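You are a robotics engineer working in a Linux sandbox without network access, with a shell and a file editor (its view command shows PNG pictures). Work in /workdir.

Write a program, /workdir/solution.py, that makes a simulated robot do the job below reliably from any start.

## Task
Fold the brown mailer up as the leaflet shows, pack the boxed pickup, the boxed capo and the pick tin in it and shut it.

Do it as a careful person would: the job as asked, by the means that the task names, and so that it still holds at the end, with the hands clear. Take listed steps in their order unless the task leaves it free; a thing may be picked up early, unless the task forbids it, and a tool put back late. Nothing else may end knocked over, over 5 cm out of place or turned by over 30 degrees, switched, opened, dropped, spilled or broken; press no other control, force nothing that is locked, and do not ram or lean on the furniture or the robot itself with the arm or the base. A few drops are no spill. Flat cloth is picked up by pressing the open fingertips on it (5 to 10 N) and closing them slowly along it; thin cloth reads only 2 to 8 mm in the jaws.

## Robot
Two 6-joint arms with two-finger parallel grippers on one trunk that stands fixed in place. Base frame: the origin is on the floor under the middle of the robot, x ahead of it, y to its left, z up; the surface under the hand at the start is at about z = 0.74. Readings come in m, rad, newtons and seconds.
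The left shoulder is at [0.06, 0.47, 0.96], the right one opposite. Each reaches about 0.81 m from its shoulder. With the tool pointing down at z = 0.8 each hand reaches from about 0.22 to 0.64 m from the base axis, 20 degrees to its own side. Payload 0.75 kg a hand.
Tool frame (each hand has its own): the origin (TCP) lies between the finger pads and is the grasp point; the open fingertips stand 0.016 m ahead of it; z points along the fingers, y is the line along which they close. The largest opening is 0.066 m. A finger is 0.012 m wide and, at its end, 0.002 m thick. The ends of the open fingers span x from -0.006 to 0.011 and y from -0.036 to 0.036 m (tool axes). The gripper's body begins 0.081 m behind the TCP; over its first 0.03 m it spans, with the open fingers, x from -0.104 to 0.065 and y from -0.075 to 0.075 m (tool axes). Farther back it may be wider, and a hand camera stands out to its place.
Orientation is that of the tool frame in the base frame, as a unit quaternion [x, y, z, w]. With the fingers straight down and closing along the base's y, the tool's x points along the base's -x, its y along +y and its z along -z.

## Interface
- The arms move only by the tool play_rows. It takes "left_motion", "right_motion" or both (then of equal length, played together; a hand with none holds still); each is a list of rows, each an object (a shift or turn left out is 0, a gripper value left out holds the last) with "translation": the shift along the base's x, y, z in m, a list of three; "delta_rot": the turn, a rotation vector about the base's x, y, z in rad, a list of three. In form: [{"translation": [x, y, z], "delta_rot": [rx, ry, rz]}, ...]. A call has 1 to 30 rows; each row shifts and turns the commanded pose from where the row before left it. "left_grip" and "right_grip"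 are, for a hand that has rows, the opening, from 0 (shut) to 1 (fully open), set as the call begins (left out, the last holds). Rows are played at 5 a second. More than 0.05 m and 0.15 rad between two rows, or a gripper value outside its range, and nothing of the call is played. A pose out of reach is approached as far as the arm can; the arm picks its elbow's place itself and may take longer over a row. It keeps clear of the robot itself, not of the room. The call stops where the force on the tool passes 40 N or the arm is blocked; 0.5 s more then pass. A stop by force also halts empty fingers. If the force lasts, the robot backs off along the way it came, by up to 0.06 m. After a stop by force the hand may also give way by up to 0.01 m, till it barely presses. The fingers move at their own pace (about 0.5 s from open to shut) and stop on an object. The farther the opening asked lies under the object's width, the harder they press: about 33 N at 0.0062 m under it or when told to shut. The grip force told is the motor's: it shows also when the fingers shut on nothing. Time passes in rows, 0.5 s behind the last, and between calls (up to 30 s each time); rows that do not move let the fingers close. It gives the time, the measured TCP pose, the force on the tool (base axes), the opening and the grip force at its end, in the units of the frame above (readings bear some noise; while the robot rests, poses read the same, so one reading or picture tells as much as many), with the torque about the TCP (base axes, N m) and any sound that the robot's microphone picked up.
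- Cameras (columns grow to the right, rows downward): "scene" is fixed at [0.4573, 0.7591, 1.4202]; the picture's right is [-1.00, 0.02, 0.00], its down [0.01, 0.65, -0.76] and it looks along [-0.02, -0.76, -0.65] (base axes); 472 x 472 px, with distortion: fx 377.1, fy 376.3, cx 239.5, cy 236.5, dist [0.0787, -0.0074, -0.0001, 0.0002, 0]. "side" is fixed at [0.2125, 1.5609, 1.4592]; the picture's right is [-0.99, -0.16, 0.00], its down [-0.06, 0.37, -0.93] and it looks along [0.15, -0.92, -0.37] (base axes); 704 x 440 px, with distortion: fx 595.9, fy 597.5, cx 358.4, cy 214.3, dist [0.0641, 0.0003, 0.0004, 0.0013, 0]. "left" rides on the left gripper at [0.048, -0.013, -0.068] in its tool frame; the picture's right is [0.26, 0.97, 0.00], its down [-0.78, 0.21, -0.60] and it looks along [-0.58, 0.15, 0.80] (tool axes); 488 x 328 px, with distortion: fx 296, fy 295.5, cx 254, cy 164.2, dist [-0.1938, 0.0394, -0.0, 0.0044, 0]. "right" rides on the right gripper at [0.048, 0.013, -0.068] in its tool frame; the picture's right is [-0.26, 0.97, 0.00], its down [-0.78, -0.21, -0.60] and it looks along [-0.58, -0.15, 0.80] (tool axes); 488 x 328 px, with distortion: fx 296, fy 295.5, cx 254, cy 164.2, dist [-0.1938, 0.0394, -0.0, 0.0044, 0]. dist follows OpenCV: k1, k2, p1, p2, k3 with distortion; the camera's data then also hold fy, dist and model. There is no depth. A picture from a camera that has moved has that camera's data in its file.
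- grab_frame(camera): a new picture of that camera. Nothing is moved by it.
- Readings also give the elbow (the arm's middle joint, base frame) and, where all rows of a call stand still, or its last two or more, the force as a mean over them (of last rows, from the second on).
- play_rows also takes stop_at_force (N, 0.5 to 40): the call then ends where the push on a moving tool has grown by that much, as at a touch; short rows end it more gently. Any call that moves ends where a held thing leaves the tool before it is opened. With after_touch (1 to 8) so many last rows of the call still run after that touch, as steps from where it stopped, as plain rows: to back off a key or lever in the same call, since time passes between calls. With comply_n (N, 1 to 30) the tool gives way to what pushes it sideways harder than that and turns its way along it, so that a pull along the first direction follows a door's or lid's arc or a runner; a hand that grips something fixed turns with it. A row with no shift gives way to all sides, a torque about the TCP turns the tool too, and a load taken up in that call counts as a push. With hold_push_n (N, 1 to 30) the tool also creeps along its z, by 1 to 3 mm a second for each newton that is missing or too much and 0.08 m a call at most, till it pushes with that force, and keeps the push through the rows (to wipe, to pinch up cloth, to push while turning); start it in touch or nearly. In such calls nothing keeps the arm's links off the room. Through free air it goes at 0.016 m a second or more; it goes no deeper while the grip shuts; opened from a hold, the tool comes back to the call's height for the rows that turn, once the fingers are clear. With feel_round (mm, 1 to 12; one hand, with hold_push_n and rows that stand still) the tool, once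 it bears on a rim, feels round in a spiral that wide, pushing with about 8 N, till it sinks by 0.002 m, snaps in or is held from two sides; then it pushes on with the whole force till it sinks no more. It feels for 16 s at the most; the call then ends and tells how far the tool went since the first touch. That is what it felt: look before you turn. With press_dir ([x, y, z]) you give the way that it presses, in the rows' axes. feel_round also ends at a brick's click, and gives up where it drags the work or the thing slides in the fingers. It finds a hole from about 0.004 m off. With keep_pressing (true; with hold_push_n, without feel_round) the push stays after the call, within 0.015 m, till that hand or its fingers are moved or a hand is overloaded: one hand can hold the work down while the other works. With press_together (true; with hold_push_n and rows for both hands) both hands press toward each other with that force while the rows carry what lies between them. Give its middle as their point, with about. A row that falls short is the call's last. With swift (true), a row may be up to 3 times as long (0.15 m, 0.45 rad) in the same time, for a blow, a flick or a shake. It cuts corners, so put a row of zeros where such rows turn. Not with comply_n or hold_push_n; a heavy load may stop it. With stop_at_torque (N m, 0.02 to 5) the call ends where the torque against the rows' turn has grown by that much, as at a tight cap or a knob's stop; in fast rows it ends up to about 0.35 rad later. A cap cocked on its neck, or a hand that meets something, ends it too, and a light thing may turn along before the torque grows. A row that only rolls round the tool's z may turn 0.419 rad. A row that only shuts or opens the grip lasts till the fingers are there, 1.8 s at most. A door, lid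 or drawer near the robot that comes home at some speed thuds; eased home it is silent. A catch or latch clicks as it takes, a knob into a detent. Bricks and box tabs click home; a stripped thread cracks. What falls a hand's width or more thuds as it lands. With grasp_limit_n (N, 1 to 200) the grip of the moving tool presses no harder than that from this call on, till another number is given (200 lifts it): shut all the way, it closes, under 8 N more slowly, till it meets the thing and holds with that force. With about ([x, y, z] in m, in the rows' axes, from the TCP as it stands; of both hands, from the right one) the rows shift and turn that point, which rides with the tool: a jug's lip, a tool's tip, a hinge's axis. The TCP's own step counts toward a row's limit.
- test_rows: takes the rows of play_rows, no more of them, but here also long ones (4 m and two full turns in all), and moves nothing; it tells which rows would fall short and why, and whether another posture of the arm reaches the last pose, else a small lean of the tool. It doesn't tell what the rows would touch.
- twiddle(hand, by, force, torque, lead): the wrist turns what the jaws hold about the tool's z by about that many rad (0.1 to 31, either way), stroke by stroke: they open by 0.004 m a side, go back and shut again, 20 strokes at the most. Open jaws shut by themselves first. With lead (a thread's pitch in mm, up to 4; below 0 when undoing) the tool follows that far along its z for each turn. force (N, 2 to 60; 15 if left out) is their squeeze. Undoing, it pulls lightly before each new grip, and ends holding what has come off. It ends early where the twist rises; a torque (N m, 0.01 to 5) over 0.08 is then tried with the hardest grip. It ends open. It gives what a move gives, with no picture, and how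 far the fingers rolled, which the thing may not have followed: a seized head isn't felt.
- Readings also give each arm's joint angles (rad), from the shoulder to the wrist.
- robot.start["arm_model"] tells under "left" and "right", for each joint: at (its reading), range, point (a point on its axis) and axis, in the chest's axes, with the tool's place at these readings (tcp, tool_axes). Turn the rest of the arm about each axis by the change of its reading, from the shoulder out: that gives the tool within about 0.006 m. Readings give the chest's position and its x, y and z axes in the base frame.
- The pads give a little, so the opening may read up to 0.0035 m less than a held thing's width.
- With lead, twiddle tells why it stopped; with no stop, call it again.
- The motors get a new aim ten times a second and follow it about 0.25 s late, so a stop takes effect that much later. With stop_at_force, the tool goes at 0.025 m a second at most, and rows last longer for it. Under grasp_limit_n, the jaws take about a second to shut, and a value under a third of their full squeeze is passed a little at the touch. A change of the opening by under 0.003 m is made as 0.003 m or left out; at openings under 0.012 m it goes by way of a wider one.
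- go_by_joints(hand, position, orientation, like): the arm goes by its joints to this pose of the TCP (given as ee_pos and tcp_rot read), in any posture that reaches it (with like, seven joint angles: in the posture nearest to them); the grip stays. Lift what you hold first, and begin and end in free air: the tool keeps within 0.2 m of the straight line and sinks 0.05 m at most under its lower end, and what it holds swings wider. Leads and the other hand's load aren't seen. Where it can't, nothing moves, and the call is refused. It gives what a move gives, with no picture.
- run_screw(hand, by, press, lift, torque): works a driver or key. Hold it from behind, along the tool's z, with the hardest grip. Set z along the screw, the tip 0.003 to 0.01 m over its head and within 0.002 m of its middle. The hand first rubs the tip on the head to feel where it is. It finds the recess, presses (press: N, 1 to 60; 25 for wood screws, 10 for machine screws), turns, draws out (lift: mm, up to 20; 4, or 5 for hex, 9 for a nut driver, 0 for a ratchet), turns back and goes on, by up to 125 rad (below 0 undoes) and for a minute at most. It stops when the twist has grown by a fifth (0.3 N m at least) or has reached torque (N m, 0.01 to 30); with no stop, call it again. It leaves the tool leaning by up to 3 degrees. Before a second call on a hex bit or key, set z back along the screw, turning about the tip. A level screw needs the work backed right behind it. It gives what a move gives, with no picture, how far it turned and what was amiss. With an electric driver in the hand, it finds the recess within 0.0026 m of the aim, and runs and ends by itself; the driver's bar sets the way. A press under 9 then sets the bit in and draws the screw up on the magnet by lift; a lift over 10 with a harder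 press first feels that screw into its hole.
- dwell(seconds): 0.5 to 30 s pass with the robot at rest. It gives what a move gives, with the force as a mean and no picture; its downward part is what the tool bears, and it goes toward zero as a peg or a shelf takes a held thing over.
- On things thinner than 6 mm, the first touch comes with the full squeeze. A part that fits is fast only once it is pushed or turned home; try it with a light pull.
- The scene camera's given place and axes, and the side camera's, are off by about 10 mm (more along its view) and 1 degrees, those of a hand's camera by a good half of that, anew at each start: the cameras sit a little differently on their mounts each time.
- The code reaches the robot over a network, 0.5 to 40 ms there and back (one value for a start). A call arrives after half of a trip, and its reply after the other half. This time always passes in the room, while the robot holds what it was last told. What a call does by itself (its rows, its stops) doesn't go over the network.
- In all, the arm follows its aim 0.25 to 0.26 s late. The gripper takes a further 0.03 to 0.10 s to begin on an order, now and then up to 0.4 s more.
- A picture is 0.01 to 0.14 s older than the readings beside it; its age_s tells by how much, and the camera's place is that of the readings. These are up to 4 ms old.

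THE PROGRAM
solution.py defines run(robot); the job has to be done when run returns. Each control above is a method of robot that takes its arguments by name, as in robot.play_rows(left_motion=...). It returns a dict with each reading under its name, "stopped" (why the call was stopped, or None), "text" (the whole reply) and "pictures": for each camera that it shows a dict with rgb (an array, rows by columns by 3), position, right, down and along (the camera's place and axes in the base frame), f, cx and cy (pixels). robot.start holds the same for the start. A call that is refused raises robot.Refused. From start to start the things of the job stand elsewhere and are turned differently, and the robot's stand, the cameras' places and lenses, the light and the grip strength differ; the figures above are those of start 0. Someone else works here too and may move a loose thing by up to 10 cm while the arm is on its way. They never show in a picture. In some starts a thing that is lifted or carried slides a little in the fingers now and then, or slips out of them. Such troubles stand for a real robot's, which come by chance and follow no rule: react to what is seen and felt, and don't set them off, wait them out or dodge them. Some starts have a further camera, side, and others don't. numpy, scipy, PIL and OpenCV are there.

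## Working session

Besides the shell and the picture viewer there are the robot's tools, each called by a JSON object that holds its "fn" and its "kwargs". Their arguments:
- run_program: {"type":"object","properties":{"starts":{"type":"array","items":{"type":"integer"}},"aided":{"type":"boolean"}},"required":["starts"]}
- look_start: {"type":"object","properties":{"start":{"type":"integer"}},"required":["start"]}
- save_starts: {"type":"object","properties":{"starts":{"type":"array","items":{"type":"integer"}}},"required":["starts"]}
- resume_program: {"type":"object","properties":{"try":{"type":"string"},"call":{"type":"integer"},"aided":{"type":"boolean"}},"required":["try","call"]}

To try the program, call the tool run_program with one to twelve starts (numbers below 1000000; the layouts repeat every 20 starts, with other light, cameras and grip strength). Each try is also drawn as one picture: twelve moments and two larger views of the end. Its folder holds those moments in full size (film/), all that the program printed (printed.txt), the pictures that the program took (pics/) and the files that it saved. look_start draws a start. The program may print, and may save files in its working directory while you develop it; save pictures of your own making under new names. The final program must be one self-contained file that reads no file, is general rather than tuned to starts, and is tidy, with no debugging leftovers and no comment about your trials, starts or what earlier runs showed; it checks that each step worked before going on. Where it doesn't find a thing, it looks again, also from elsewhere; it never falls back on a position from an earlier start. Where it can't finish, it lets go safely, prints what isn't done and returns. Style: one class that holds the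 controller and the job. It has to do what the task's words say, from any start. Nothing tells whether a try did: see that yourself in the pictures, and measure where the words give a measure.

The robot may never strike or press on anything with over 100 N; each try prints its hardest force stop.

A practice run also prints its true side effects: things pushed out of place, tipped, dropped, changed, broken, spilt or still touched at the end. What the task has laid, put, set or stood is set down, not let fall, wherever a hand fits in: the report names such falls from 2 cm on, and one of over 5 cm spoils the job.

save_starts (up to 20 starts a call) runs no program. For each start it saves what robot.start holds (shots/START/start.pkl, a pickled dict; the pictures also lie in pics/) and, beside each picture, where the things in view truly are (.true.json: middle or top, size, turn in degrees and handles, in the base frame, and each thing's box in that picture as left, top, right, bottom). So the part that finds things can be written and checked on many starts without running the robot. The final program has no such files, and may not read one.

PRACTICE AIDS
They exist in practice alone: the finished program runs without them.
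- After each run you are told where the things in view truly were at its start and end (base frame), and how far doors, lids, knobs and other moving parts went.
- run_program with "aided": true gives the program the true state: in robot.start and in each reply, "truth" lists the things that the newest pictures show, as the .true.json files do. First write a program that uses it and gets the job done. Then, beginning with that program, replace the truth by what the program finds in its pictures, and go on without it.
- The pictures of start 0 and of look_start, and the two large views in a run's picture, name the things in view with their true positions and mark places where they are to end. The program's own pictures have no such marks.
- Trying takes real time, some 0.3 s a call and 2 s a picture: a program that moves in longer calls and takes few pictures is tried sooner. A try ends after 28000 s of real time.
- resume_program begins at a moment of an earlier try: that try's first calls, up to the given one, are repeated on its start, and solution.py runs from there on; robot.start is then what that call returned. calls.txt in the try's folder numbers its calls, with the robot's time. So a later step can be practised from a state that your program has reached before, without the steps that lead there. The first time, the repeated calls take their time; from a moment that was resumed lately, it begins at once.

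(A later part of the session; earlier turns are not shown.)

```bash
cd /workdir && cat src/b_arm.py
```

```text
class MailerPacker:
    """The controller of both arms, and the job."""

    def __init__(self, robot):
        self.robot = robot
        self.reading = robot.start
        self.shoulder, self.links, self.limits = {}, {}, {}
        for hand in HANDS:
            self.read_arm_model(hand, robot.start['arm_model'][hand])
        self.mount = {hand: inverse(self.read_pose(hand)) @ camera_of(robot.start['pictures'][hand]) for hand in HANDS}
        self.errors = {hand: np.zeros(12) for hand in HANDS}
        self.push = {hand: np.zeros(3) for hand in HANDS}
        self.sent, self.goal, self.aim, self.lag = {}, {}, {}, {}
        self.pinching, self.adrift, self.unsure, self.latched = set(), set(), set(), set()
        self.clicks, self.picked_at, self.packed = 0, None, False
        self.blind = {hand: 1.0 * (brightness_of(robot.start['pictures'][hand]['rgb']) < 0.42) for hand in HANDS}
        self.table_tint = np.zeros(2)
        self.random = np.random.default_rng(0)
        self.seen, self.box = None, on_table(*FLAT_SPOT)
        self.folds = dict.fromkeys(PANELS, 0.0)

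    # ---- kinematics

    def read_arm_model(self, hand, model):
        chest = np.array(self.reading['chest position']) * 1000
        points = np.array(model['point']) * 1000 + chest
        tcp = np.array(model['tcp']) * 1000 + chest
        self.shoulder[hand] = points[1]
        self.links[hand] = np.linalg.norm([points[3] - points[1], points[5] - points[3], tcp - points[5]], axis=1)
        tool = Rotation.from_matrix(np.transpose(model['tool_axes'])).as_matrix()
        zero = self.joints(hand, pose_of(tool, tcp) @ TCP_TO_TIP) - np.delete(model['at'], 2)
        self.limits[hand] = np.delete(model['range'], 2, axis=0) + (zero * [0, 1, 1, 0, 0, 0])[:, None]

    def joints(self, hand, pose):
        """The joint angles for poses of the fingertips; the elbow's is negative out of reach."""
        upper, fore, tool = self.links[hand]
        wrist = (pose @ inverse(TCP_TO_TIP))[..., :3, 3] - tool * pose[..., :3, 2] - self.shoulder[hand]
        far = np.linalg.norm(wrist, axis=-1)
        bend = np.arccos(np.clip((far ** 2 - upper ** 2 - fore ** 2) / (2 * upper * fore), -1, 1))
        waist = np.arctan2(wrist[..., 1], wrist[..., 0])
        dip = -np.arcsin(wrist[..., 2] / far) - np.arctan2(fore * np.sin(bend), upper + fore * np.cos(bend))
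        forearm = spin(UP, np.degrees(waist)) @ spin(Y, np.degrees(dip + bend))
        m = np.swapaxes(forearm[..., :3, :3], -1, -2) @ pose[..., :3, :3] @ WRIST_TO_TOOL.T
        return np.stack([waist, dip, bend - np.maximum(0, far - upper - fore) / 100,
                         np.arctan2(m[..., 1, 0], -m[..., 2, 0]), np.arccos(np.clip(m[..., 0, 0], -1, 1)),
                         np.arctan2(m[..., 0, 1], m[..., 0, 2])], -1)

    def chain(self, hand, joints):
        """The pose of the fingertips, and each joint's axis and place."""
        rot, place, axes, places = np.eye(3), self.shoulder[hand], [], []
        upper, fore, tool = self.links[hand]
        for axis, angle, length in zip((UP, Y, Y, X, Y, X), joints, (0, upper, fore, 0, 0, tool)):
            axes.append(rot @ axis)
            places.append(place)
            rot = rot @ cv2.Rodrigues(axis * angle)[0]
            place = place + length * rot[:, 0]
        return pose_of(rot @ WRIST_TO_TOOL, place) @ TCP_TO_TIP, np.array(axes), np.array(places)

    def slack(self, hand, poses):
        """How much room (about in rad) a run of poses leaves to the arm's limits and to its platform."""
        q = self.joints(hand, poses)
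        q[..., 5] = np.unwrap(q[..., 5], axis=-1)
        low, high = self.limits[hand].T
        corners = apply(poses, GRIPPER_CORNERS)
        platform = np.maximum(corners[..., 0] - PLATFORM_EDGE, corners[..., 2] - PLATFORM_TOP).min(-1)
        return np.min([high[1] - q[..., 1], (q[..., 2] - 0.25) / 2, high[2] - q[..., 2], 2.4 - abs(q[..., 3]),
                       high[4] - q[..., 4], q[..., 4] - 0.1, high[5] - abs(q[..., 5]), (platform - 12) / 200],
                      axis=(0, -1))

    # ---- readings

    def read_pose(self, hand):
        rot = Rotation.from_quat(self.reading[hand + '_tcp_rot']).as_matrix()
        return pose_of(rot, np.array(self.reading[hand + '_ee_pos']) * 1000) @ TCP_TO_TIP

    def read_joints(self, hand):
        return self.joints(hand, self.read_pose(hand))

    def tip(self, hand):
        """Where the fingertips truly are."""
        return self.chain(hand, self.read_joints(hand) + self.errors[hand][:6])[0]

    def shortfall(self, hand):
        return (self.goal[hand] - self.tip(hand))[:3, 3]

    def width(self, hand):
        return self.reading[hand + '_gripper_width'] * 1000

    def call(self, control, **arguments):
        reply = getattr(self.robot, control)(**arguments)
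        if 'left_ee_pos' in reply:
            self.reading = reply
        self.clicks += reply['text'].count('click')
        return reply

    def wait(self, seconds):
        self.call('dwell', seconds=seconds)

    # ---- motion

    def give(self, hand, joints):
        """Each joint's sag, the band in which its friction holds it, and its lever on the fingertips."""
        pose, axes, places = self.chain(hand, joints)
        weight = np.cross(axes, pose[:3, 3] - 116 * pose[:3, 2] - places)[:, 2]
        band = JOINT_FRICTION + SHOULDER_FRICTION * abs(weight) * np.eye(6)[1]
        return weight * JOINT_SAG, band, np.cross(axes, pose[:3, 3] - places)

    def resume(self, hand, sent=None):
        """Take up control of a hand from where it stands; after a stop, the robot has aimed it to stay there."""
        joints = self.read_joints(hand)
        sag, band, _ = self.give(hand, joints)
        sent = self.chain(hand, joints + sag)[0] if sent is None else sent
        self.sent[hand], self.goal[hand], self.aim[hand] = sent, self.tip(hand), joints
        self.push[hand] = np.zeros(3)
        self.lag[hand] = np.clip((self.joints(hand, sent) - joints - sag) / band, -1, 1)

    def order(self, hand, pose, push):
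        """The pose to send, so that the soft arm comes to a pose and pushes there with a force."""
        joints = self.joints(hand, pose) - self.errors[hand][:6]
        sag, band, levers = self.give(hand, joints)
        aim = joints + levers @ push / JOINT_STIFFNESS
        self.lag[hand] = np.clip(self.lag[hand] + (aim - self.aim[hand]) / 0.0012, -1, 1)
        self.goal[hand], self.aim[hand], self.push[hand] = pose, aim, push
        return self.chain(hand, aim + sag + band * self.lag[hand])[0]

    def rows_to(self, hand, pose, count):
        a, b = self.sent[hand] @ inverse(TCP_TO_TIP), pose @ inverse(TCP_TO_TIP)
        self.sent[hand] = pose
        return [{'translation': ((b - a)[:3, 3] / count / 1000).tolist(),
                 'delta_rot': (turn_between(a, b) / count).tolist()}] * count

    def steps_between(self, a, b, step, turn):
        return int(np.ceil(max(np.linalg.norm((b - a)[:3, 3]) / step,
                               np.degrees(np.linalg.norm(turn_between(a, b))) / turn, 1e-6)))

    def move_hands(self, ways, step=25, turn=6, push=None, grip=None, squeeze=None, least=1):
        """Lead one hand or both through poses, of which each has as many; a push grows along the first leg."""
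        plan = [{hand: (self.goal[hand], self.push[hand]) for hand in ways}]
        for leg in zip(*ways.values()):
            begin = plan[-1]
            count = max(least, *(self.steps_between(begin[hand][0], pose, step, turn) for hand, pose in zip(ways, leg)))
            for part in np.arange(1, count + 1) / count:
                plan.append({})
                for hand, pose in zip(ways, leg):
                    start, force = begin[hand]
                    pose = blend(start, pose, part)
                    if self.slack(hand, pose[None]) < BEYOND_REACH:
                        raise Trouble(f'the {hand} hand cannot reach {pose[:3, 3].round()}')
                    plan[-1][hand] = pose, force if push is None else force + part * (np.asarray(push, float) - force)
        jaws = {} if grip is None else {'grasp_limit_n': squeeze or 200, **{hand + '_grip': grip / OPEN for hand in ways}}
        self.play(plan[1:], jaws)

    def play(self, plan, jaws, tries=4):
        """Play a list of poses and pushes. Card that only brushes past the jaws does not end it."""
        rows, places = {hand: [] for hand in plan[0]}, []
        for place, targets in enumerate(plan):
            orders = {hand: self.order(hand, *target) for hand, target in targets.items()}
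            split = max(self.steps_between(self.sent[hand], pose, 46, 8.4) for hand, pose in orders.items())
            places += [place] * split
            for hand, pose in orders.items():
                rows[hand] += self.rows_to(hand, pose, split)
        for first in range(0, len(places), 30):
            motions = {hand + '_motion': rows[hand][first:first + 30] for hand in rows}
            stopped = self.call('play_rows', **motions, **jaws)['stopped']
            if stopped:
                pressing = {hand: (self.goal[hand], self.push[hand]) for hand in HANDS if hand not in rows and self.push[hand].any()}
                for hand in HANDS:
                    self.resume(hand)
                    self.adrift.add(hand)
                row = re.search(r'row (\d+).*left the tool', stopped)
                if not row or not tries or self.pinching & set(rows):
                    raise Trouble(f'the arm was stopped: {stopped}')
                for hand, (pose, push) in pressing.items():
                    self.move(hand, pose, push=push, least=2)
                return self.play(plan[places[min(first + int(row[1]), len(places)) - 1]:], jaws, tries - 1)

    def move(self, hand, *way, **how):
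        self.move_hands({hand: way or [self.goal[hand]]}, **how)

    def anchor(self, hand, pose, **how):
        """Send a pose outright, so that it is known exactly what the robot aims at."""
        tcp = pose @ inverse(TCP_TO_TIP)
        self.call('go_by_joints', hand=hand, position=(tcp[:3, 3] / 1000).tolist(),
                  orientation=Rotation.from_matrix(tcp[:3, :3]).as_quat().tolist(), **how)
        self.resume(hand, pose)
        self.adrift.discard(hand)

    def go_home(self, hand):
        self.anchor(hand, hand_pose((330, -300 * SIDE[hand], 950), 180))

    def raised(self, hand, pose, height):
        """A pose over the given one that the arm can take, leaning more toward its shoulder if it must."""
        high = shift(UP * max(0, TABLE + height - pose[2, 3])) @ pose
        axis = np.cross(UP, self.shoulder[hand] - high[:3, 3])
        tries = np.array([spin(axis, angle, high[:3, 3]) @ high for angle in (0, 5, -5, 10, -10, 15, 20, 30, 40)])
        return tries[np.argmax(np.minimum(self.slack(hand, tries[:, None]), 0.06))]

    def route(self, hand, a, b, end):
        """Poses from here to an end by way of two others, turning the wrist the way that its joints allow."""
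        qa, qb = self.joints(hand, a), self.joints(hand, b)
        count = max(int(abs(qb - qa).max() / 0.12) + 1, self.steps_between(a, b, 40, 90))
        across = [self.raised(hand, pose_of(self.chain(hand, qa + part * (qb - qa))[0][:3, :3], blend(a, b, part)[:3, 3]), 0)
                  for part in np.arange(1, count + 1) / count]
        return np.array([blend(self.goal[hand], a, part) for part in (0, 0.3, 0.6, 1)] + across
                        + [blend(b, end, part) for part in (0.4, 0.7, 1)])

    def arm_points(self, hand, pose, width):
        """Points spread over a gripper at a pose, and over its forearm."""
        _, _, places = self.chain(hand, self.joints(hand, pose))
        forearm = np.linspace(places[2], places[4], 20)[:, None] + 28 * np.vstack([np.eye(3), -np.eye(3)])
        return np.vstack([apply(pose, gripper_points(width)), forearm.reshape(-1, 3)])

    def card_points(self, **folds):
        poses = panel_poses({**self.folds, **folds})
        return np.vstack([apply(self.box @ poses[name], points) for name, points in PANEL_POINTS.items()])

    def obstacles(self, hand):
        """The standing panels of the mailer, and the other arm."""
        card, other = self.card_points(), OTHER[hand]
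        return cKDTree(np.vstack([card[card[:, 2] > TABLE + 12], self.arm_points(other, self.goal[other], self.width(other))]))

    def crowding(self, hand, poses, obstacles, width):
        """How much nearer to things and to the arm's limits a route comes than its two ends make necessary."""
        points = apply(poses, gripper_points(width))
        room = np.minimum(obstacles.query(points, distance_upper_bound=CLEARANCE)[0].min(1), CLEARANCE)
        room = np.minimum(room, points[:, :len(GRIPPER_BODY), 2].min(1) - TABLE)
        gone = np.cumsum(np.r_[0, np.linalg.norm(np.diff(points[:, 0], axis=0), axis=1)]) / 4
        short = 0
        for have, enough in ((room, CLEARANCE), (self.slack(hand, poses[:, None]) * 250, 12)):
            need = np.minimum(np.minimum(have[0] + gone, have[-1] + gone[-1] - gone), enough)
            short += (np.maximum(need - have - 2, 0) ** 2).sum()
        return short

    def travel(self, hand, pose, height=110, grip=None):
        """Go up, across and down to a pose, by a way round the mailer and the other hand."""
        corners = self.raised(hand, self.goal[hand], height), self.raised(hand, pose, height)
        obstacles, width = self.obstacles(hand), max(self.width(hand), grip or 0)
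        random, detour, least = np.random.default_rng(0), np.zeros((2, 6)), np.inf
        trial = detour
        for _ in range(160):
            trial[:, 2] = np.maximum(trial[:, 2], 0)
            poses = self.route(hand, *(pose_of(Rotation.from_rotvec(by[3:] / 200).as_matrix() @ corner[:3, :3], corner[:3, 3] + by[:3])
                                       for corner, by in zip(corners, trial)), pose)
            crowding = self.crowding(hand, poses, obstacles, width)
            if crowding + (trial ** 2).sum() / 2000 < least:
                least, detour, way = crowding + (trial ** 2).sum() / 2000, trial, poses
                if crowding < 4:
                    break
            trial = detour + random.normal(0, random.choice((12, 30)), (2, 6)) * (random.random((2, 6)) < 0.5)
        self.move(hand, *way[1:-3], step=40, turn=7.5, push=(0, 0, 0))
        if hand in self.adrift and not self.pinching and not self.push[OTHER[hand]].any() and self.slack(hand, self.sent[hand][None]) > 0.05:
            self.anchor(hand, self.sent[hand], like=list(self.reading[hand + '_joint angles']))
        self.move(hand, pose, step=30, grip=grip)

    def park(self, hand):
        y = max(330, self.box[1, 3] + 270) if hand == 'left' else -280
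        self.travel(hand, hand_pose((350, y, 930), 180), height=150)
```

```bash
cd /workdir && cat src/c_ops.py
```

```text
    # ---- holding and moving the mailer

    def touch_down(self, hand, pose, within=13):
        """Lower the hand past a pose until something holds it up; gives the pose where that is."""
        for depth in np.arange(-1, within, 1.3):
            before = self.tip(hand)[2, 3]
            self.move(hand, shift(-depth * UP) @ pose, step=3)
            above = self.tip(hand)[2, 3] - self.goal[hand][2, 3]
            if above > 1.5 and before - self.tip(hand)[2, 3] < 0.6:
                return shift(above * UP) @ self.goal[hand]
        raise Trouble(f'the {hand} hand touched nothing')

    def hold(self, hand, pose, force):
        """Press on the card with the shut fingertips."""
        self.travel(hand, shift(14 * UP) @ pose, grip=0)
        self.move(hand, self.touch_down(hand, shift(UP) @ pose, 20), push=-force * UP, least=3)

    def let_go(self, hand, grip=None, back=50):
        lift = 0 if hand in self.pinching else 8
        self.pinching.discard(hand)
        self.move(hand, shift(lift * UP) @ self.goal[hand], push=(0, 0, 0), grip=grip, least=2)
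        way = [self.goal[hand] @ shift(0, 0, -far) for far in np.linspace(0, back, 5)[1:]]
        self.move(hand, *(pose for pose in way if self.slack(hand, pose[None]) > BEYOND_REACH), step=20)

    def on_panel(self, panel, grip, folds=None):
        """The pose of a hand that has this grip on a panel, with some folds changed."""
        return self.box @ panel_poses({**self.folds, **(folds or {})})[panel] @ grip

    def pinch(self, hand, pose, wide=46, back=40):
        self.travel(hand, pose @ shift(0, 0, -back), grip=wide)
        self.move(hand, pose, step=10)
        self.move(hand, grip=0, least=4)
        self.peek('pinch', hand)  #DEV
        if self.width(hand) < 0.8:
            raise Trouble(f'the {hand} hand missed the card')
        self.pinching.add(hand)

    def turn(self, hand, panel, fold, angle, step=7):
        """Change a fold with a hand that has pinched a panel."""
        grip = inverse(self.on_panel(panel, np.eye(4))) @ self.goal[hand]
        angles = np.linspace(self.folds[fold], angle, int(abs(angle - self.folds[fold]) / step) + 2)[1:]
        way = {angle: self.on_panel(panel, grip, {fold: angle}) for angle in angles}
        self.unsure.add(fold)
        try:
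            self.move(hand, *way.values(), turn=7.5)
        finally:
            self.folds[fold] = min(way, key=lambda angle: np.linalg.norm(turn_between(way[angle], self.goal[hand])))

    def slide(self, spot, pose_for):
        """Take the mailer to a spot with the hands that hold it; once it has walls, it keeps off the goods while it turns."""
        start, spot = spot_of(self.box), np.array(spot)
        count = int(max(abs(spot - start) / (12, 12, 3)) * (3 if self.packed else 1)) + 1
        bow = Y * abs(spot - start)[2] / 4 * bool(self.folds['back'])
        boxes = [on_table(*(start + part * (spot - start) + np.sin(np.pi * part) * bow)) for part in np.arange(1, count + 1) / count]
        self.box = boxes[-1]
        self.move_hands({hand: [place(box) for box in boxes] for hand, place in pose_for.items()})

    def carry(self, hand, spot):
        grip = inverse(self.box) @ self.goal[hand]
        self.slide(spot, {hand: lambda box: box @ grip})

    def pitch(self, angle, about):
        """Tip the blank by its pinched ear, about a line across it."""
        self.move('left', self.box @ spin(X, angle, (0, about, 0)) @ inverse(self.box) @ self.goal['left'], step=4, least=2)

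    def easy_pose(self, hand, point):
        """A pose at a point that leans toward the hand's shoulder as much as its reach needs."""
        x, y, _ = self.shoulder[hand] - point
        bearing = np.degrees(np.arctan2(y, x))
        return hand_pose(point, bearing, np.clip((np.hypot(x, y) - 490) / 5, 0, 48), bearing)

    def drag(self, spot):
        """Move the flat blank with the fingertips of both hands, set wide apart; or with those of one, if only one reaches it."""
        ways = np.swapaxes(apply(on_table(*np.linspace(spot_of(self.box), spot, 3).T), DRAG_POINTS), 0, 1)
        reached = {hand: [way for way in ways if way[:, 0].min() > 238
                          and self.slack(hand, np.array([self.easy_pose(hand, point) for point in way])) > 0.06] for hand in HANDS}
        pairs = [dict(zip(HANDS, pair)) for pair in itertools.product(*reached.values()) if (pair[0] - pair[1])[:, 1].min() > 170]
        choices = pairs or [{hand: way} for hand in HANDS for way in reached[hand]]
        if not choices:
            raise Trouble('the blank is out of reach')
        middle, points = apply(self.box, (0, 50, 0)), {}
        chosen = min(choices, key=lambda choice: np.linalg.norm(np.mean([way[0] for way in choice.values()], 0) - middle)
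                     + abs(np.ptp([way[0, 1] for way in choice.values()]) - 280))
        for hand, way in chosen.items():
            self.hold(hand, self.easy_pose(hand, way[0]), 7)
            points[hand] = apply(inverse(self.box), self.goal[hand][:3, 3])
        for hand, way in chosen.items():
            self.move(hand, push=3 * (way[1] - way[0]) / max(np.linalg.norm(way[1] - way[0]), 6) - 7 * UP)
        self.slide(spot, {hand: lambda box, hand=hand: self.easy_pose(hand, apply(box, points[hand])) for hand in points})
        for hand in points:
            self.let_go(hand)

    # ---- folding a panel up from the table

    def close_lightly(self, hand, pose, force):
        """Make a small move while the jaws close with a light force, and wait until they are still."""
        before = self.width(hand)
        self.move(hand, pose, step=2, grip=20, squeeze=force)
        while before - self.width(hand) > 0.6:
            before = self.width(hand)
            self.wait(0.5)

    def catch_edge(self, hand, finger, length, enough):
        """Bend a flat panel past its springy range by the friction of one fingertip, which the jaws keep on its edge."""
        tilt = 7
        for attempt, force in enumerate((3.5, 4, 3)):
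            outside = finger(0, length + 5, tilt, OPEN)
            self.travel(hand, shift(9 * UP) @ outside, height=15 if attempt else 90, grip=OPEN)
            self.box = shift(UP * (self.touch_down(hand, outside) - outside)[2, 3]) @ self.box
            low = finger(0, length, tilt, OPEN)
            for rise in np.arange(-1.5, 4.5, 0.8):
                self.close_lightly(hand, shift(rise * UP) @ low, force)
            width, lift = self.width(hand), 0
            off = self.goal[hand] @ inverse(finger(3, length, tilt, width))
            for angle in np.arange(5.5, enough + 9, 2.5):
                before = self.width(hand)
                self.close_lightly(hand, shift(lift * UP) @ off @ finger(angle, length, tilt + max(0, angle - 20) / 3, width), force)
                lift = 0.6 * (self.goal[hand] - self.tip(hand))[2, 3] + 0.4 * lift
                self.line.append(f'{angle:.0f}:{self.now.get(self.watch, 0):.0f}/{self.width(hand):.0f}/{self.reading[hand + "_gripper_force"]:.0f}')  #DEV
                if self.width(hand) < (before - 2 if angle > enough else 24):
                    break
            self.move(hand, grip=OPEN, least=2)
            self.move(hand, finger(angle, length + 10, 15, OPEN), finger(10, length + 10, 15, OPEN), step=10)
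            self.peek('caught', hand)  #DEV
            if angle > enough:
                return
        raise Trouble('the edge did not come up')

    def finger_at(self, panel, along, camera):
        """A function that puts the outer finger at an angle and a radius from a flat panel's crease."""
        _, point, way, _ = PANELS[panel]
        frame = shift(*np.add(point, along), 0) @ spin(UP, np.degrees(np.arctan2(way[1], way[0])))
        self.watch = panel  #DEV

        def finger(angle, radius, tilt, width=36):
            place = spin(Y, -angle) @ shift(radius, 0, 0) @ spin(Y, angle + tilt)
            return self.box @ frame @ place @ shift(-width / 2, 0, 0) @ hand_pose((0, 0, 0), camera)

        return finger

    def push_over(self, hand, finger, length, top, tilt, lean, seconds, first, deep=21):
        """Push a panel up from its raised edge and over to a top angle, so that it comes to rest upright."""
        self.move(hand, *(finger(angle, length, tilt) @ shift(0, 0, np.clip(0.6 * length * cos_sin(angle)[1] / cos_sin(tilt)[0], 7, deep))
                          for angle in np.linspace(first, 90 - tilt, 8)), step=2.5)
        self.peek('up', hand)  #DEV
        sweep = [finger(angle, length - deep, np.interp(angle, (90, 125), (tilt, lean))) for angle in np.linspace(95 - tilt, top - 4, 10)]
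        self.move(hand, *sweep, step=7)
        self.peek('top', hand)  #DEV
        self.wait(seconds)
        self.move(hand, *sweep[::-1], shift(30 * UP) @ finger(65, length - 5, 24), step=12)
        self.peek('free', hand)  #DEV

    def fold_flat(self, hand, panel, along, length, camera, top, lean, seconds):
        """Fold up a flap. A side wall is pushed low down, or it might bend at the second of its twin creases."""
        tilt, deep, width = (8, 39, 54) if 'top' in panel else (24, 21, 36)
        finger = functools.partial(self.finger_at(panel, along, camera), width=width)
        first = np.clip(self.folds[panel] - 10, 0, 45)
        self.unsure.add(panel)
        if self.folds[panel] < 7:
            self.catch_edge(hand, self.finger_at(panel, along, camera), length, 37 if 'top' in panel else 22)
            self.move(hand, finger(5, length + 20, tilt), grip=width, step=8)
        else:
            self.travel(hand, finger(first + 5, length + 20, tilt), grip=width)
        self.move(hand, finger(first + 1.5, length + 5, tilt), step=4)
        self.push_over(hand, finger, length, top, tilt, lean, seconds, first + 8, deep)
        self.folds[panel] = 96 if 'top' in panel else 91

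    # ---- folding what stands

    def swing(self, hand, panel, grip, top, seconds, folds=None, rest=85):
        """Pinch a panel and fold it to a top angle, so that it comes to rest square."""
        self.pinch(hand, self.on_panel(panel, grip), wide=40)
        self.folds.update(folds or {})
        try:
            self.turn(hand, panel, panel, top)
        except Trouble:
            self.folds[panel] = SPRING_BACK * (self.folds[panel] - 11)
            self.unsure.discard(panel)
            raise
        self.peek('top', hand)  #DEV
        self.wait(seconds)
        if self.width(hand) < 0.8 or np.linalg.norm(self.shortfall(hand)) > 20:
            raise Trouble(f'the {panel} did not fold')
        self.turn(hand, panel, panel, rest)
        self.unsure.discard(panel)
        self.let_go(hand, 25)
        self.peek('free', hand)  #DEV

    def raise_outer(self, hand, slant):
        """Crease an outer wall by drawing its hooked inner wall inward."""
        side, panels = SIDE[hand], (hand + ' outer', hand + ' top')
        grip = grip_at(216 * side, 8, 90 + 90 * side, side) @ spin(Y, -slant)

        def poses(start, end):
            return [self.on_panel(hand + ' inner', grip, dict(zip(panels, angles))) for angles in np.linspace(start, end, 10)]

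        way = poses([self.folds[panel] for panel in panels], (74, 36))
        self.pinch(hand, way[0])
        self.unsure |= set(panels)
        self.move(hand, *way[1:], push=-1.5 * side * self.box[:3, 0])
        self.peek('raised', hand)  #DEV
        self.wait(5)
        self.move(hand, *poses((74, 36), (42, 70))[1:], push=(0, 0, 0))
        self.let_go(hand, 40)
        self.folds.update(zip(panels, (36, 80)))

    def straddle(self, hand, slant, angle, tilt, radius, width):
        """Open jaws over a side wall, of which the outer finger bears on the wall."""
        side = SIDE[hand]
        wall = self.box @ shift(0, 2.2 * slant - 64, 0) @ spin(UP, 90 - 90 * side) @ shift(103.2, 0, CARD / 2) @ spin(Y, -angle)
        touch = 69.2 if angle + tilt < 90 else radius
        return (wall @ shift(touch, 0, -CARD / 2) @ spin(Y, angle + tilt) @ shift(-width / 2, 0, radius - touch)
                @ hand_pose((0, 0, 0), -90 * side) @ spin(Y, -slant))

    def roll(self, hand, slant):
        first = self.folds[hand + ' outer']
        entry = self.straddle(hand, slant, first - 6, 55, 58, OPEN)
        self.travel(hand, entry @ shift(0, 0, -45), grip=OPEN)
        self.move(hand, entry, step=8)
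        self.unsure |= {hand + ' outer', hand + ' top'}
        self.peek('straddle', hand)  #DEV
        self.move(hand, *(self.straddle(hand, slant, angle, np.interp(angle, (55, 90), (55, 42)), 55, OPEN)
                          for angle in np.linspace(first, 90, 10)), step=6, push=-2 * SIDE[hand] * self.box[:3, 0])
        self.peek('upright', hand)  #DEV
        for tilt, radius, width in ((22, 55, OPEN), (10, 55, 56), (3, 46, 50), (3, 34, 46), (3, 24, 41), (3, 21, 32), (0, 21, 25)):
            self.move(hand, self.straddle(hand, slant, 90, tilt, radius, width), grip=width, step=4, turn=4)
        self.peek('rolled', hand)  #DEV
        self.latch(hand, self.straddle(hand, slant, 90, 0, self.tip(hand)[2, 3] - self.box[2, 3] - CARD / 2, 14))
        self.folds.update({hand + ' outer': 90, hand + ' top': 82, hand + ' inner': 98})
        self.unsure -= {hand + ' outer', hand + ' top'}

    def latch(self, hand, pose):
        """Squeeze the inner wall home in pulses, for its tabs drag on the floor; between them the jaws slide lower."""
        self.clicks = 0
        for pulse in range(15):
            self.move(hand, pose, grip=0, least=3, push=(0, 0, 0))
            self.peek('shut', hand)  #DEV
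            if self.width(hand) < 5:
                raise Trouble('the side wall is not in the jaws')
            if self.width(hand) < 9.5:
                self.pinching.add(hand)
                return self.press_tabs(hand)
            if self.width(hand) > 14:
                self.move(hand, spin(self.box[:3, 1], min(7 + pulse / 2, 11) * SIDE[hand], pose[:3, 3]) @ pose, turn=3)
                self.peek('rock', hand)  #DEV
            self.move(hand, grip=0, squeeze=5, least=3)
            self.move(hand, pose, turn=3)
            if pulse > 2 and self.width(hand) > 17 and pose[2, 3] > self.box[2, 3] + 21:
                self.move(hand, push=-11 * UP, least=3)
                pose = shift((self.tip(hand) - pose)[2, 3] * UP) @ pose
                self.move(hand, pose, push=(0, 0, 0))
            self.peek('light', hand)  #DEV
        raise Trouble('the inner wall did not come home')

    def press_tabs(self, hand):
        """Bear down on a pinched side wall until its tabs click into the floor."""
        self.move(hand, grip=0, squeeze=5, least=4)
        self.move(hand, grip=0, squeeze=20, least=3)
        for force in range(8, 27, 2):
            self.move(hand, push=-force * UP, least=3)
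            self.peek(f'f{force}', hand)  #DEV
            if self.clicks and force > 14:
                self.latched.add(hand)
                break
        self.move(hand, push=(0, 0, 0), least=2)
        self.move(hand, grip=0, least=2)
        self.peek('latched', hand)  #DEV

    def hold_wall(self, hand):
        self.pinch(hand, self.straddle(hand, 33, 90, 0, 42, 10), wide=44, back=55)

    def hold_front(self, hand, x, slant):
        bearing = 90 - 90 * SIDE[hand]
        self.pinch(hand, self.box @ hand_pose((x * SIDE[hand], -60, 50), bearing, slant, bearing), wide=30, back=32)
        self.box = self.box @ shift(0, apply(inverse(self.box), self.tip(hand)[:3, 3])[1] + 61, 0)

    # ---- packing

    def goods_grip(self, item, width):
        """A slanted grip across a thing that lies at a pose, rolled only as far as the arm's reach makes necessary."""
        grips = {(camera, roll): item @ shift(0, 0, max(7, 3 + (width / 2 + 4) * abs(cos_sin(roll)[1]))) @ spin(X, roll)
                 @ hand_pose((0, 0, 0), camera, PACK_SLANT, camera + 180) for camera in (0, 180) for roll in range(-18, 19, 3)}
        slacks = {key: self.slack('right', np.array([grip, shift(35 * UP) @ grip])) for key, grip in grips.items()}
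        best = max(grips, key=lambda key: min(slacks[key], 0.04) + slacks[key] / 1000 - abs(key[1]) / 5000 - (key[1] / 18) ** 6 / 8)
        return grips[best] if slacks[best] > BEYOND_REACH + 0.02 else None

    def draw_nearer(self, item, size):
        """Slide a thing toward the right shoulder with the fingertips on its top."""
        top = apply(item, size[2] * UP)
        self.hold('right', self.easy_pose('right', top), 5)
        self.move('right', shift(40 * unit((self.shoulder['right'] - top) * (1, 1, 0))) @ self.goal['right'], step=5)
        self.let_go('right')

    def pick(self, name, item, size):
        grip = self.goods_grip(item, size[1])
        if grip is None:
            self.draw_nearer(item, size)
            raise Trouble(f'the {name} was out of reach')
        self.travel('right', shift(40 * UP) @ grip, grip=OPEN)
        view = self.snap('right')
        if self.share_of(view, cv2.dilate(self.tinted(view, *GOODS[name][1]), np.ones((21, 21))),
                         apply(item, (BLOCK * size)[BLOCK[:, 2] > 0])) < 0.6:
            raise Trouble(f'the {name} is no longer there')
        rolled = abs(grip[2, 1]) > 0.15
        self.move('right', grip, step=8, grip=min(OPEN, size[1] + 12) if rolled else None)
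        low = self.touch_down('right', shift(-3 * UP) @ grip, 20)
        if (low - grip)[2, 3] > 4:
            raise Trouble(f'something is in the way beside the {name}')
        if not rolled:
            self.move('right', shift(4.5 * UP) @ low)
        self.move('right', grip=0, squeeze=14, least=6)
        self.pinching.add('right')
        self.picked_at = low
        self.move('right', shift(25 * UP) @ grip, step=8)
        self.peek('picked', 'right')  #DEV
        self.check_held(name, size)

    def check_held(self, name, size):
        if abs(self.width('right') - size[1]) > 6:
            raise Trouble(f'the {name} is not in the hand')

    def set_down(self, pose):
        """Lower what the right hand holds until it stands, and leave it there."""
        self.move('right', shift(6 * UP) @ pose, step=10)
        self.move('right', self.touch_down('right', pose))
        self.pinching.discard('right')
        self.picked_at = None
        self.move('right', grip=min(self.width('right') + 8, OPEN), least=2)
        self.peek('placed', 'right')  #DEV
        self.move('right', shift(85 * UP) @ self.goal['right'], step=12)

    def place(self, name, size):
        x = GOODS[name][2]
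        grip = shift(x, 5, CARD + 7) @ spin(Y, -x / 7) @ hand_pose((0, 0, 0), 90, PACK_SLANT, -90)
        self.travel('right', shift(85 * UP) @ self.box @ grip, height=115)
        self.check_held(name, size)
        self.look('left')
        self.park('left')
        if not self.lies_at(PACK_SPOT, (25, 25, 8)):
            raise Trouble('the mailer has moved')
        self.move('right', shift(85 * UP) @ self.box @ grip, step=10)
        self.check_held(name, size)
        self.peek('over', 'right')  #DEV
        self.set_down(self.box @ grip)
        self.packed = True

    # ---- shutting

    def wing_pusher(self, hand, angle, slant=28):
        """Open jaws beside the standing lid, of which the front finger bears on a wing."""
        side = SIDE[hand]
        point = apply(panel_poses({**self.folds, hand + ' wing': angle})[hand + ' wing'], (140 * side, 192, -1))
        return self.box @ hand_pose(point + (0, OPEN / 2, 0), 90 - 90 * side, 90 - slant, 90 - 90 * side)

    def fold_wing(self, hand):
        """Push a wing round with one finger, then squeeze it toward the lid, so that it comes to rest just past square."""
        sweep = [self.wing_pusher(hand, angle) for angle in np.linspace(-25, 120, 14)]
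        self.travel(hand, sweep[0], height=170, grip=OPEN)
        self.unsure.add(hand + ' wing')
        for pose in sweep[1:]:
            self.move(hand, pose, step=6, push=np.clip(self.push[hand] + 0.12 * self.shortfall(hand) * (1, 1, 0), -7, 7))
            self.line.append(f'{self.now.get(hand + " wing", 0):.0f}/{np.linalg.norm(self.push[hand]):.1f}/{np.linalg.norm(self.shortfall(hand)):.0f}')  #DEV
        self.peek('swept', hand)  #DEV
        blocked = np.linalg.norm(self.shortfall(hand)) > 15
        if not blocked:
            for width, deeper in ((44, 7), (26, 12), (14, 15)):
                self.move(hand, shift(-deeper * SIDE[hand] * self.box[:3, 0]) @ sweep[-1], grip=width, step=3, push=(0, 0, 0))
            self.peek('top', hand)  #DEV
            self.wait(8)
        self.move(hand, *sweep[:7:-1], sweep[8] @ shift(0, 0, -45), grip=OPEN, step=8, push=(0, 0, 0))
        if blocked:
            raise Trouble(f'the {hand} wing did not fold')
        self.folds[hand + ' wing'] = 96
        self.unsure.discard(hand + ' wing')
        self.peek('free', hand)  #DEV

    def over_lid(self, point, tilt, finger, width):
        """Jaws across the lid's front crease, with the front (-1) or the rear (1) fingertip at a point."""
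        return (self.box @ shift(point) @ spin(X, tilt) @ shift(0, -finger * width / 2, 0)
                @ hand_pose((0, 0, 0), 180, SHUT_SLANT, 180))

    def lid_points(self, lid, tuck):
        poses = panel_poses({**self.folds, 'lid': lid, 'tuck': tuck})
        return apply(poses['tuck'], (-15, 289, 0)), apply(poses['lid'], (-15, 211, 0))

    def tuck_in(self, hand):
        """Bow the lid by its tuck flap, and squeeze the flap in behind the front wall."""
        first, rest = max(self.folds['lid'], 0), self.folds['tuck']
        self.travel(hand, self.over_lid(self.lid_points(first, rest - 20)[0], 0, -1, 62), height=250, grip=62)
        self.unsure |= {'lid', 'tuck'}
        for lid, tuck, width in ((0, rest, 62), (5, 82, 62), (10, 99, 56), (18, 103, 46), (30, 108, 46), (42, 111, 46), (55, 112, 46), (68, 112, 46)):
            lid = max(lid, first)
            tilt = max(0, lid + tuck / 2 - 90)
            self.move(hand, self.over_lid(self.lid_points(lid, tuck)[0], tilt, -1, width), grip=width, step=4, turn=4)
            self.folds.update(lid=lid, tuck=tuck)
            self.peek(f'{lid:.0f},{tuck:.0f},{width:.0f}', hand)  #DEV

    def press_lid(self, hand):
        """Press the lid home with one fingertip, which feels whether it gets there."""
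        for lid, tilt in ((70, 12), (80, 8), (91, 5)):
            self.move(hand, self.over_lid(self.lid_points(lid, 90)[1], tilt, 1, OPEN), grip=OPEN, step=4, turn=4)
            self.peek(f'{lid}', hand)  #DEV
        self.move(hand, push=-8 * UP, least=4)
        self.peek('pressed', hand)  #DEV
        self.wait(15)
        gap = -self.shortfall(hand)[2]
        self.folds.update(lid=90 - max(gap - 2, 0) * 2 / 3, tuck=90)
        self.unsure -= {'lid', 'tuck'}
        self.let_go(hand)
        self.peek('free', hand, 'side')  #DEV
        if gap > 7:
            raise Trouble('the lid does not go down')
```

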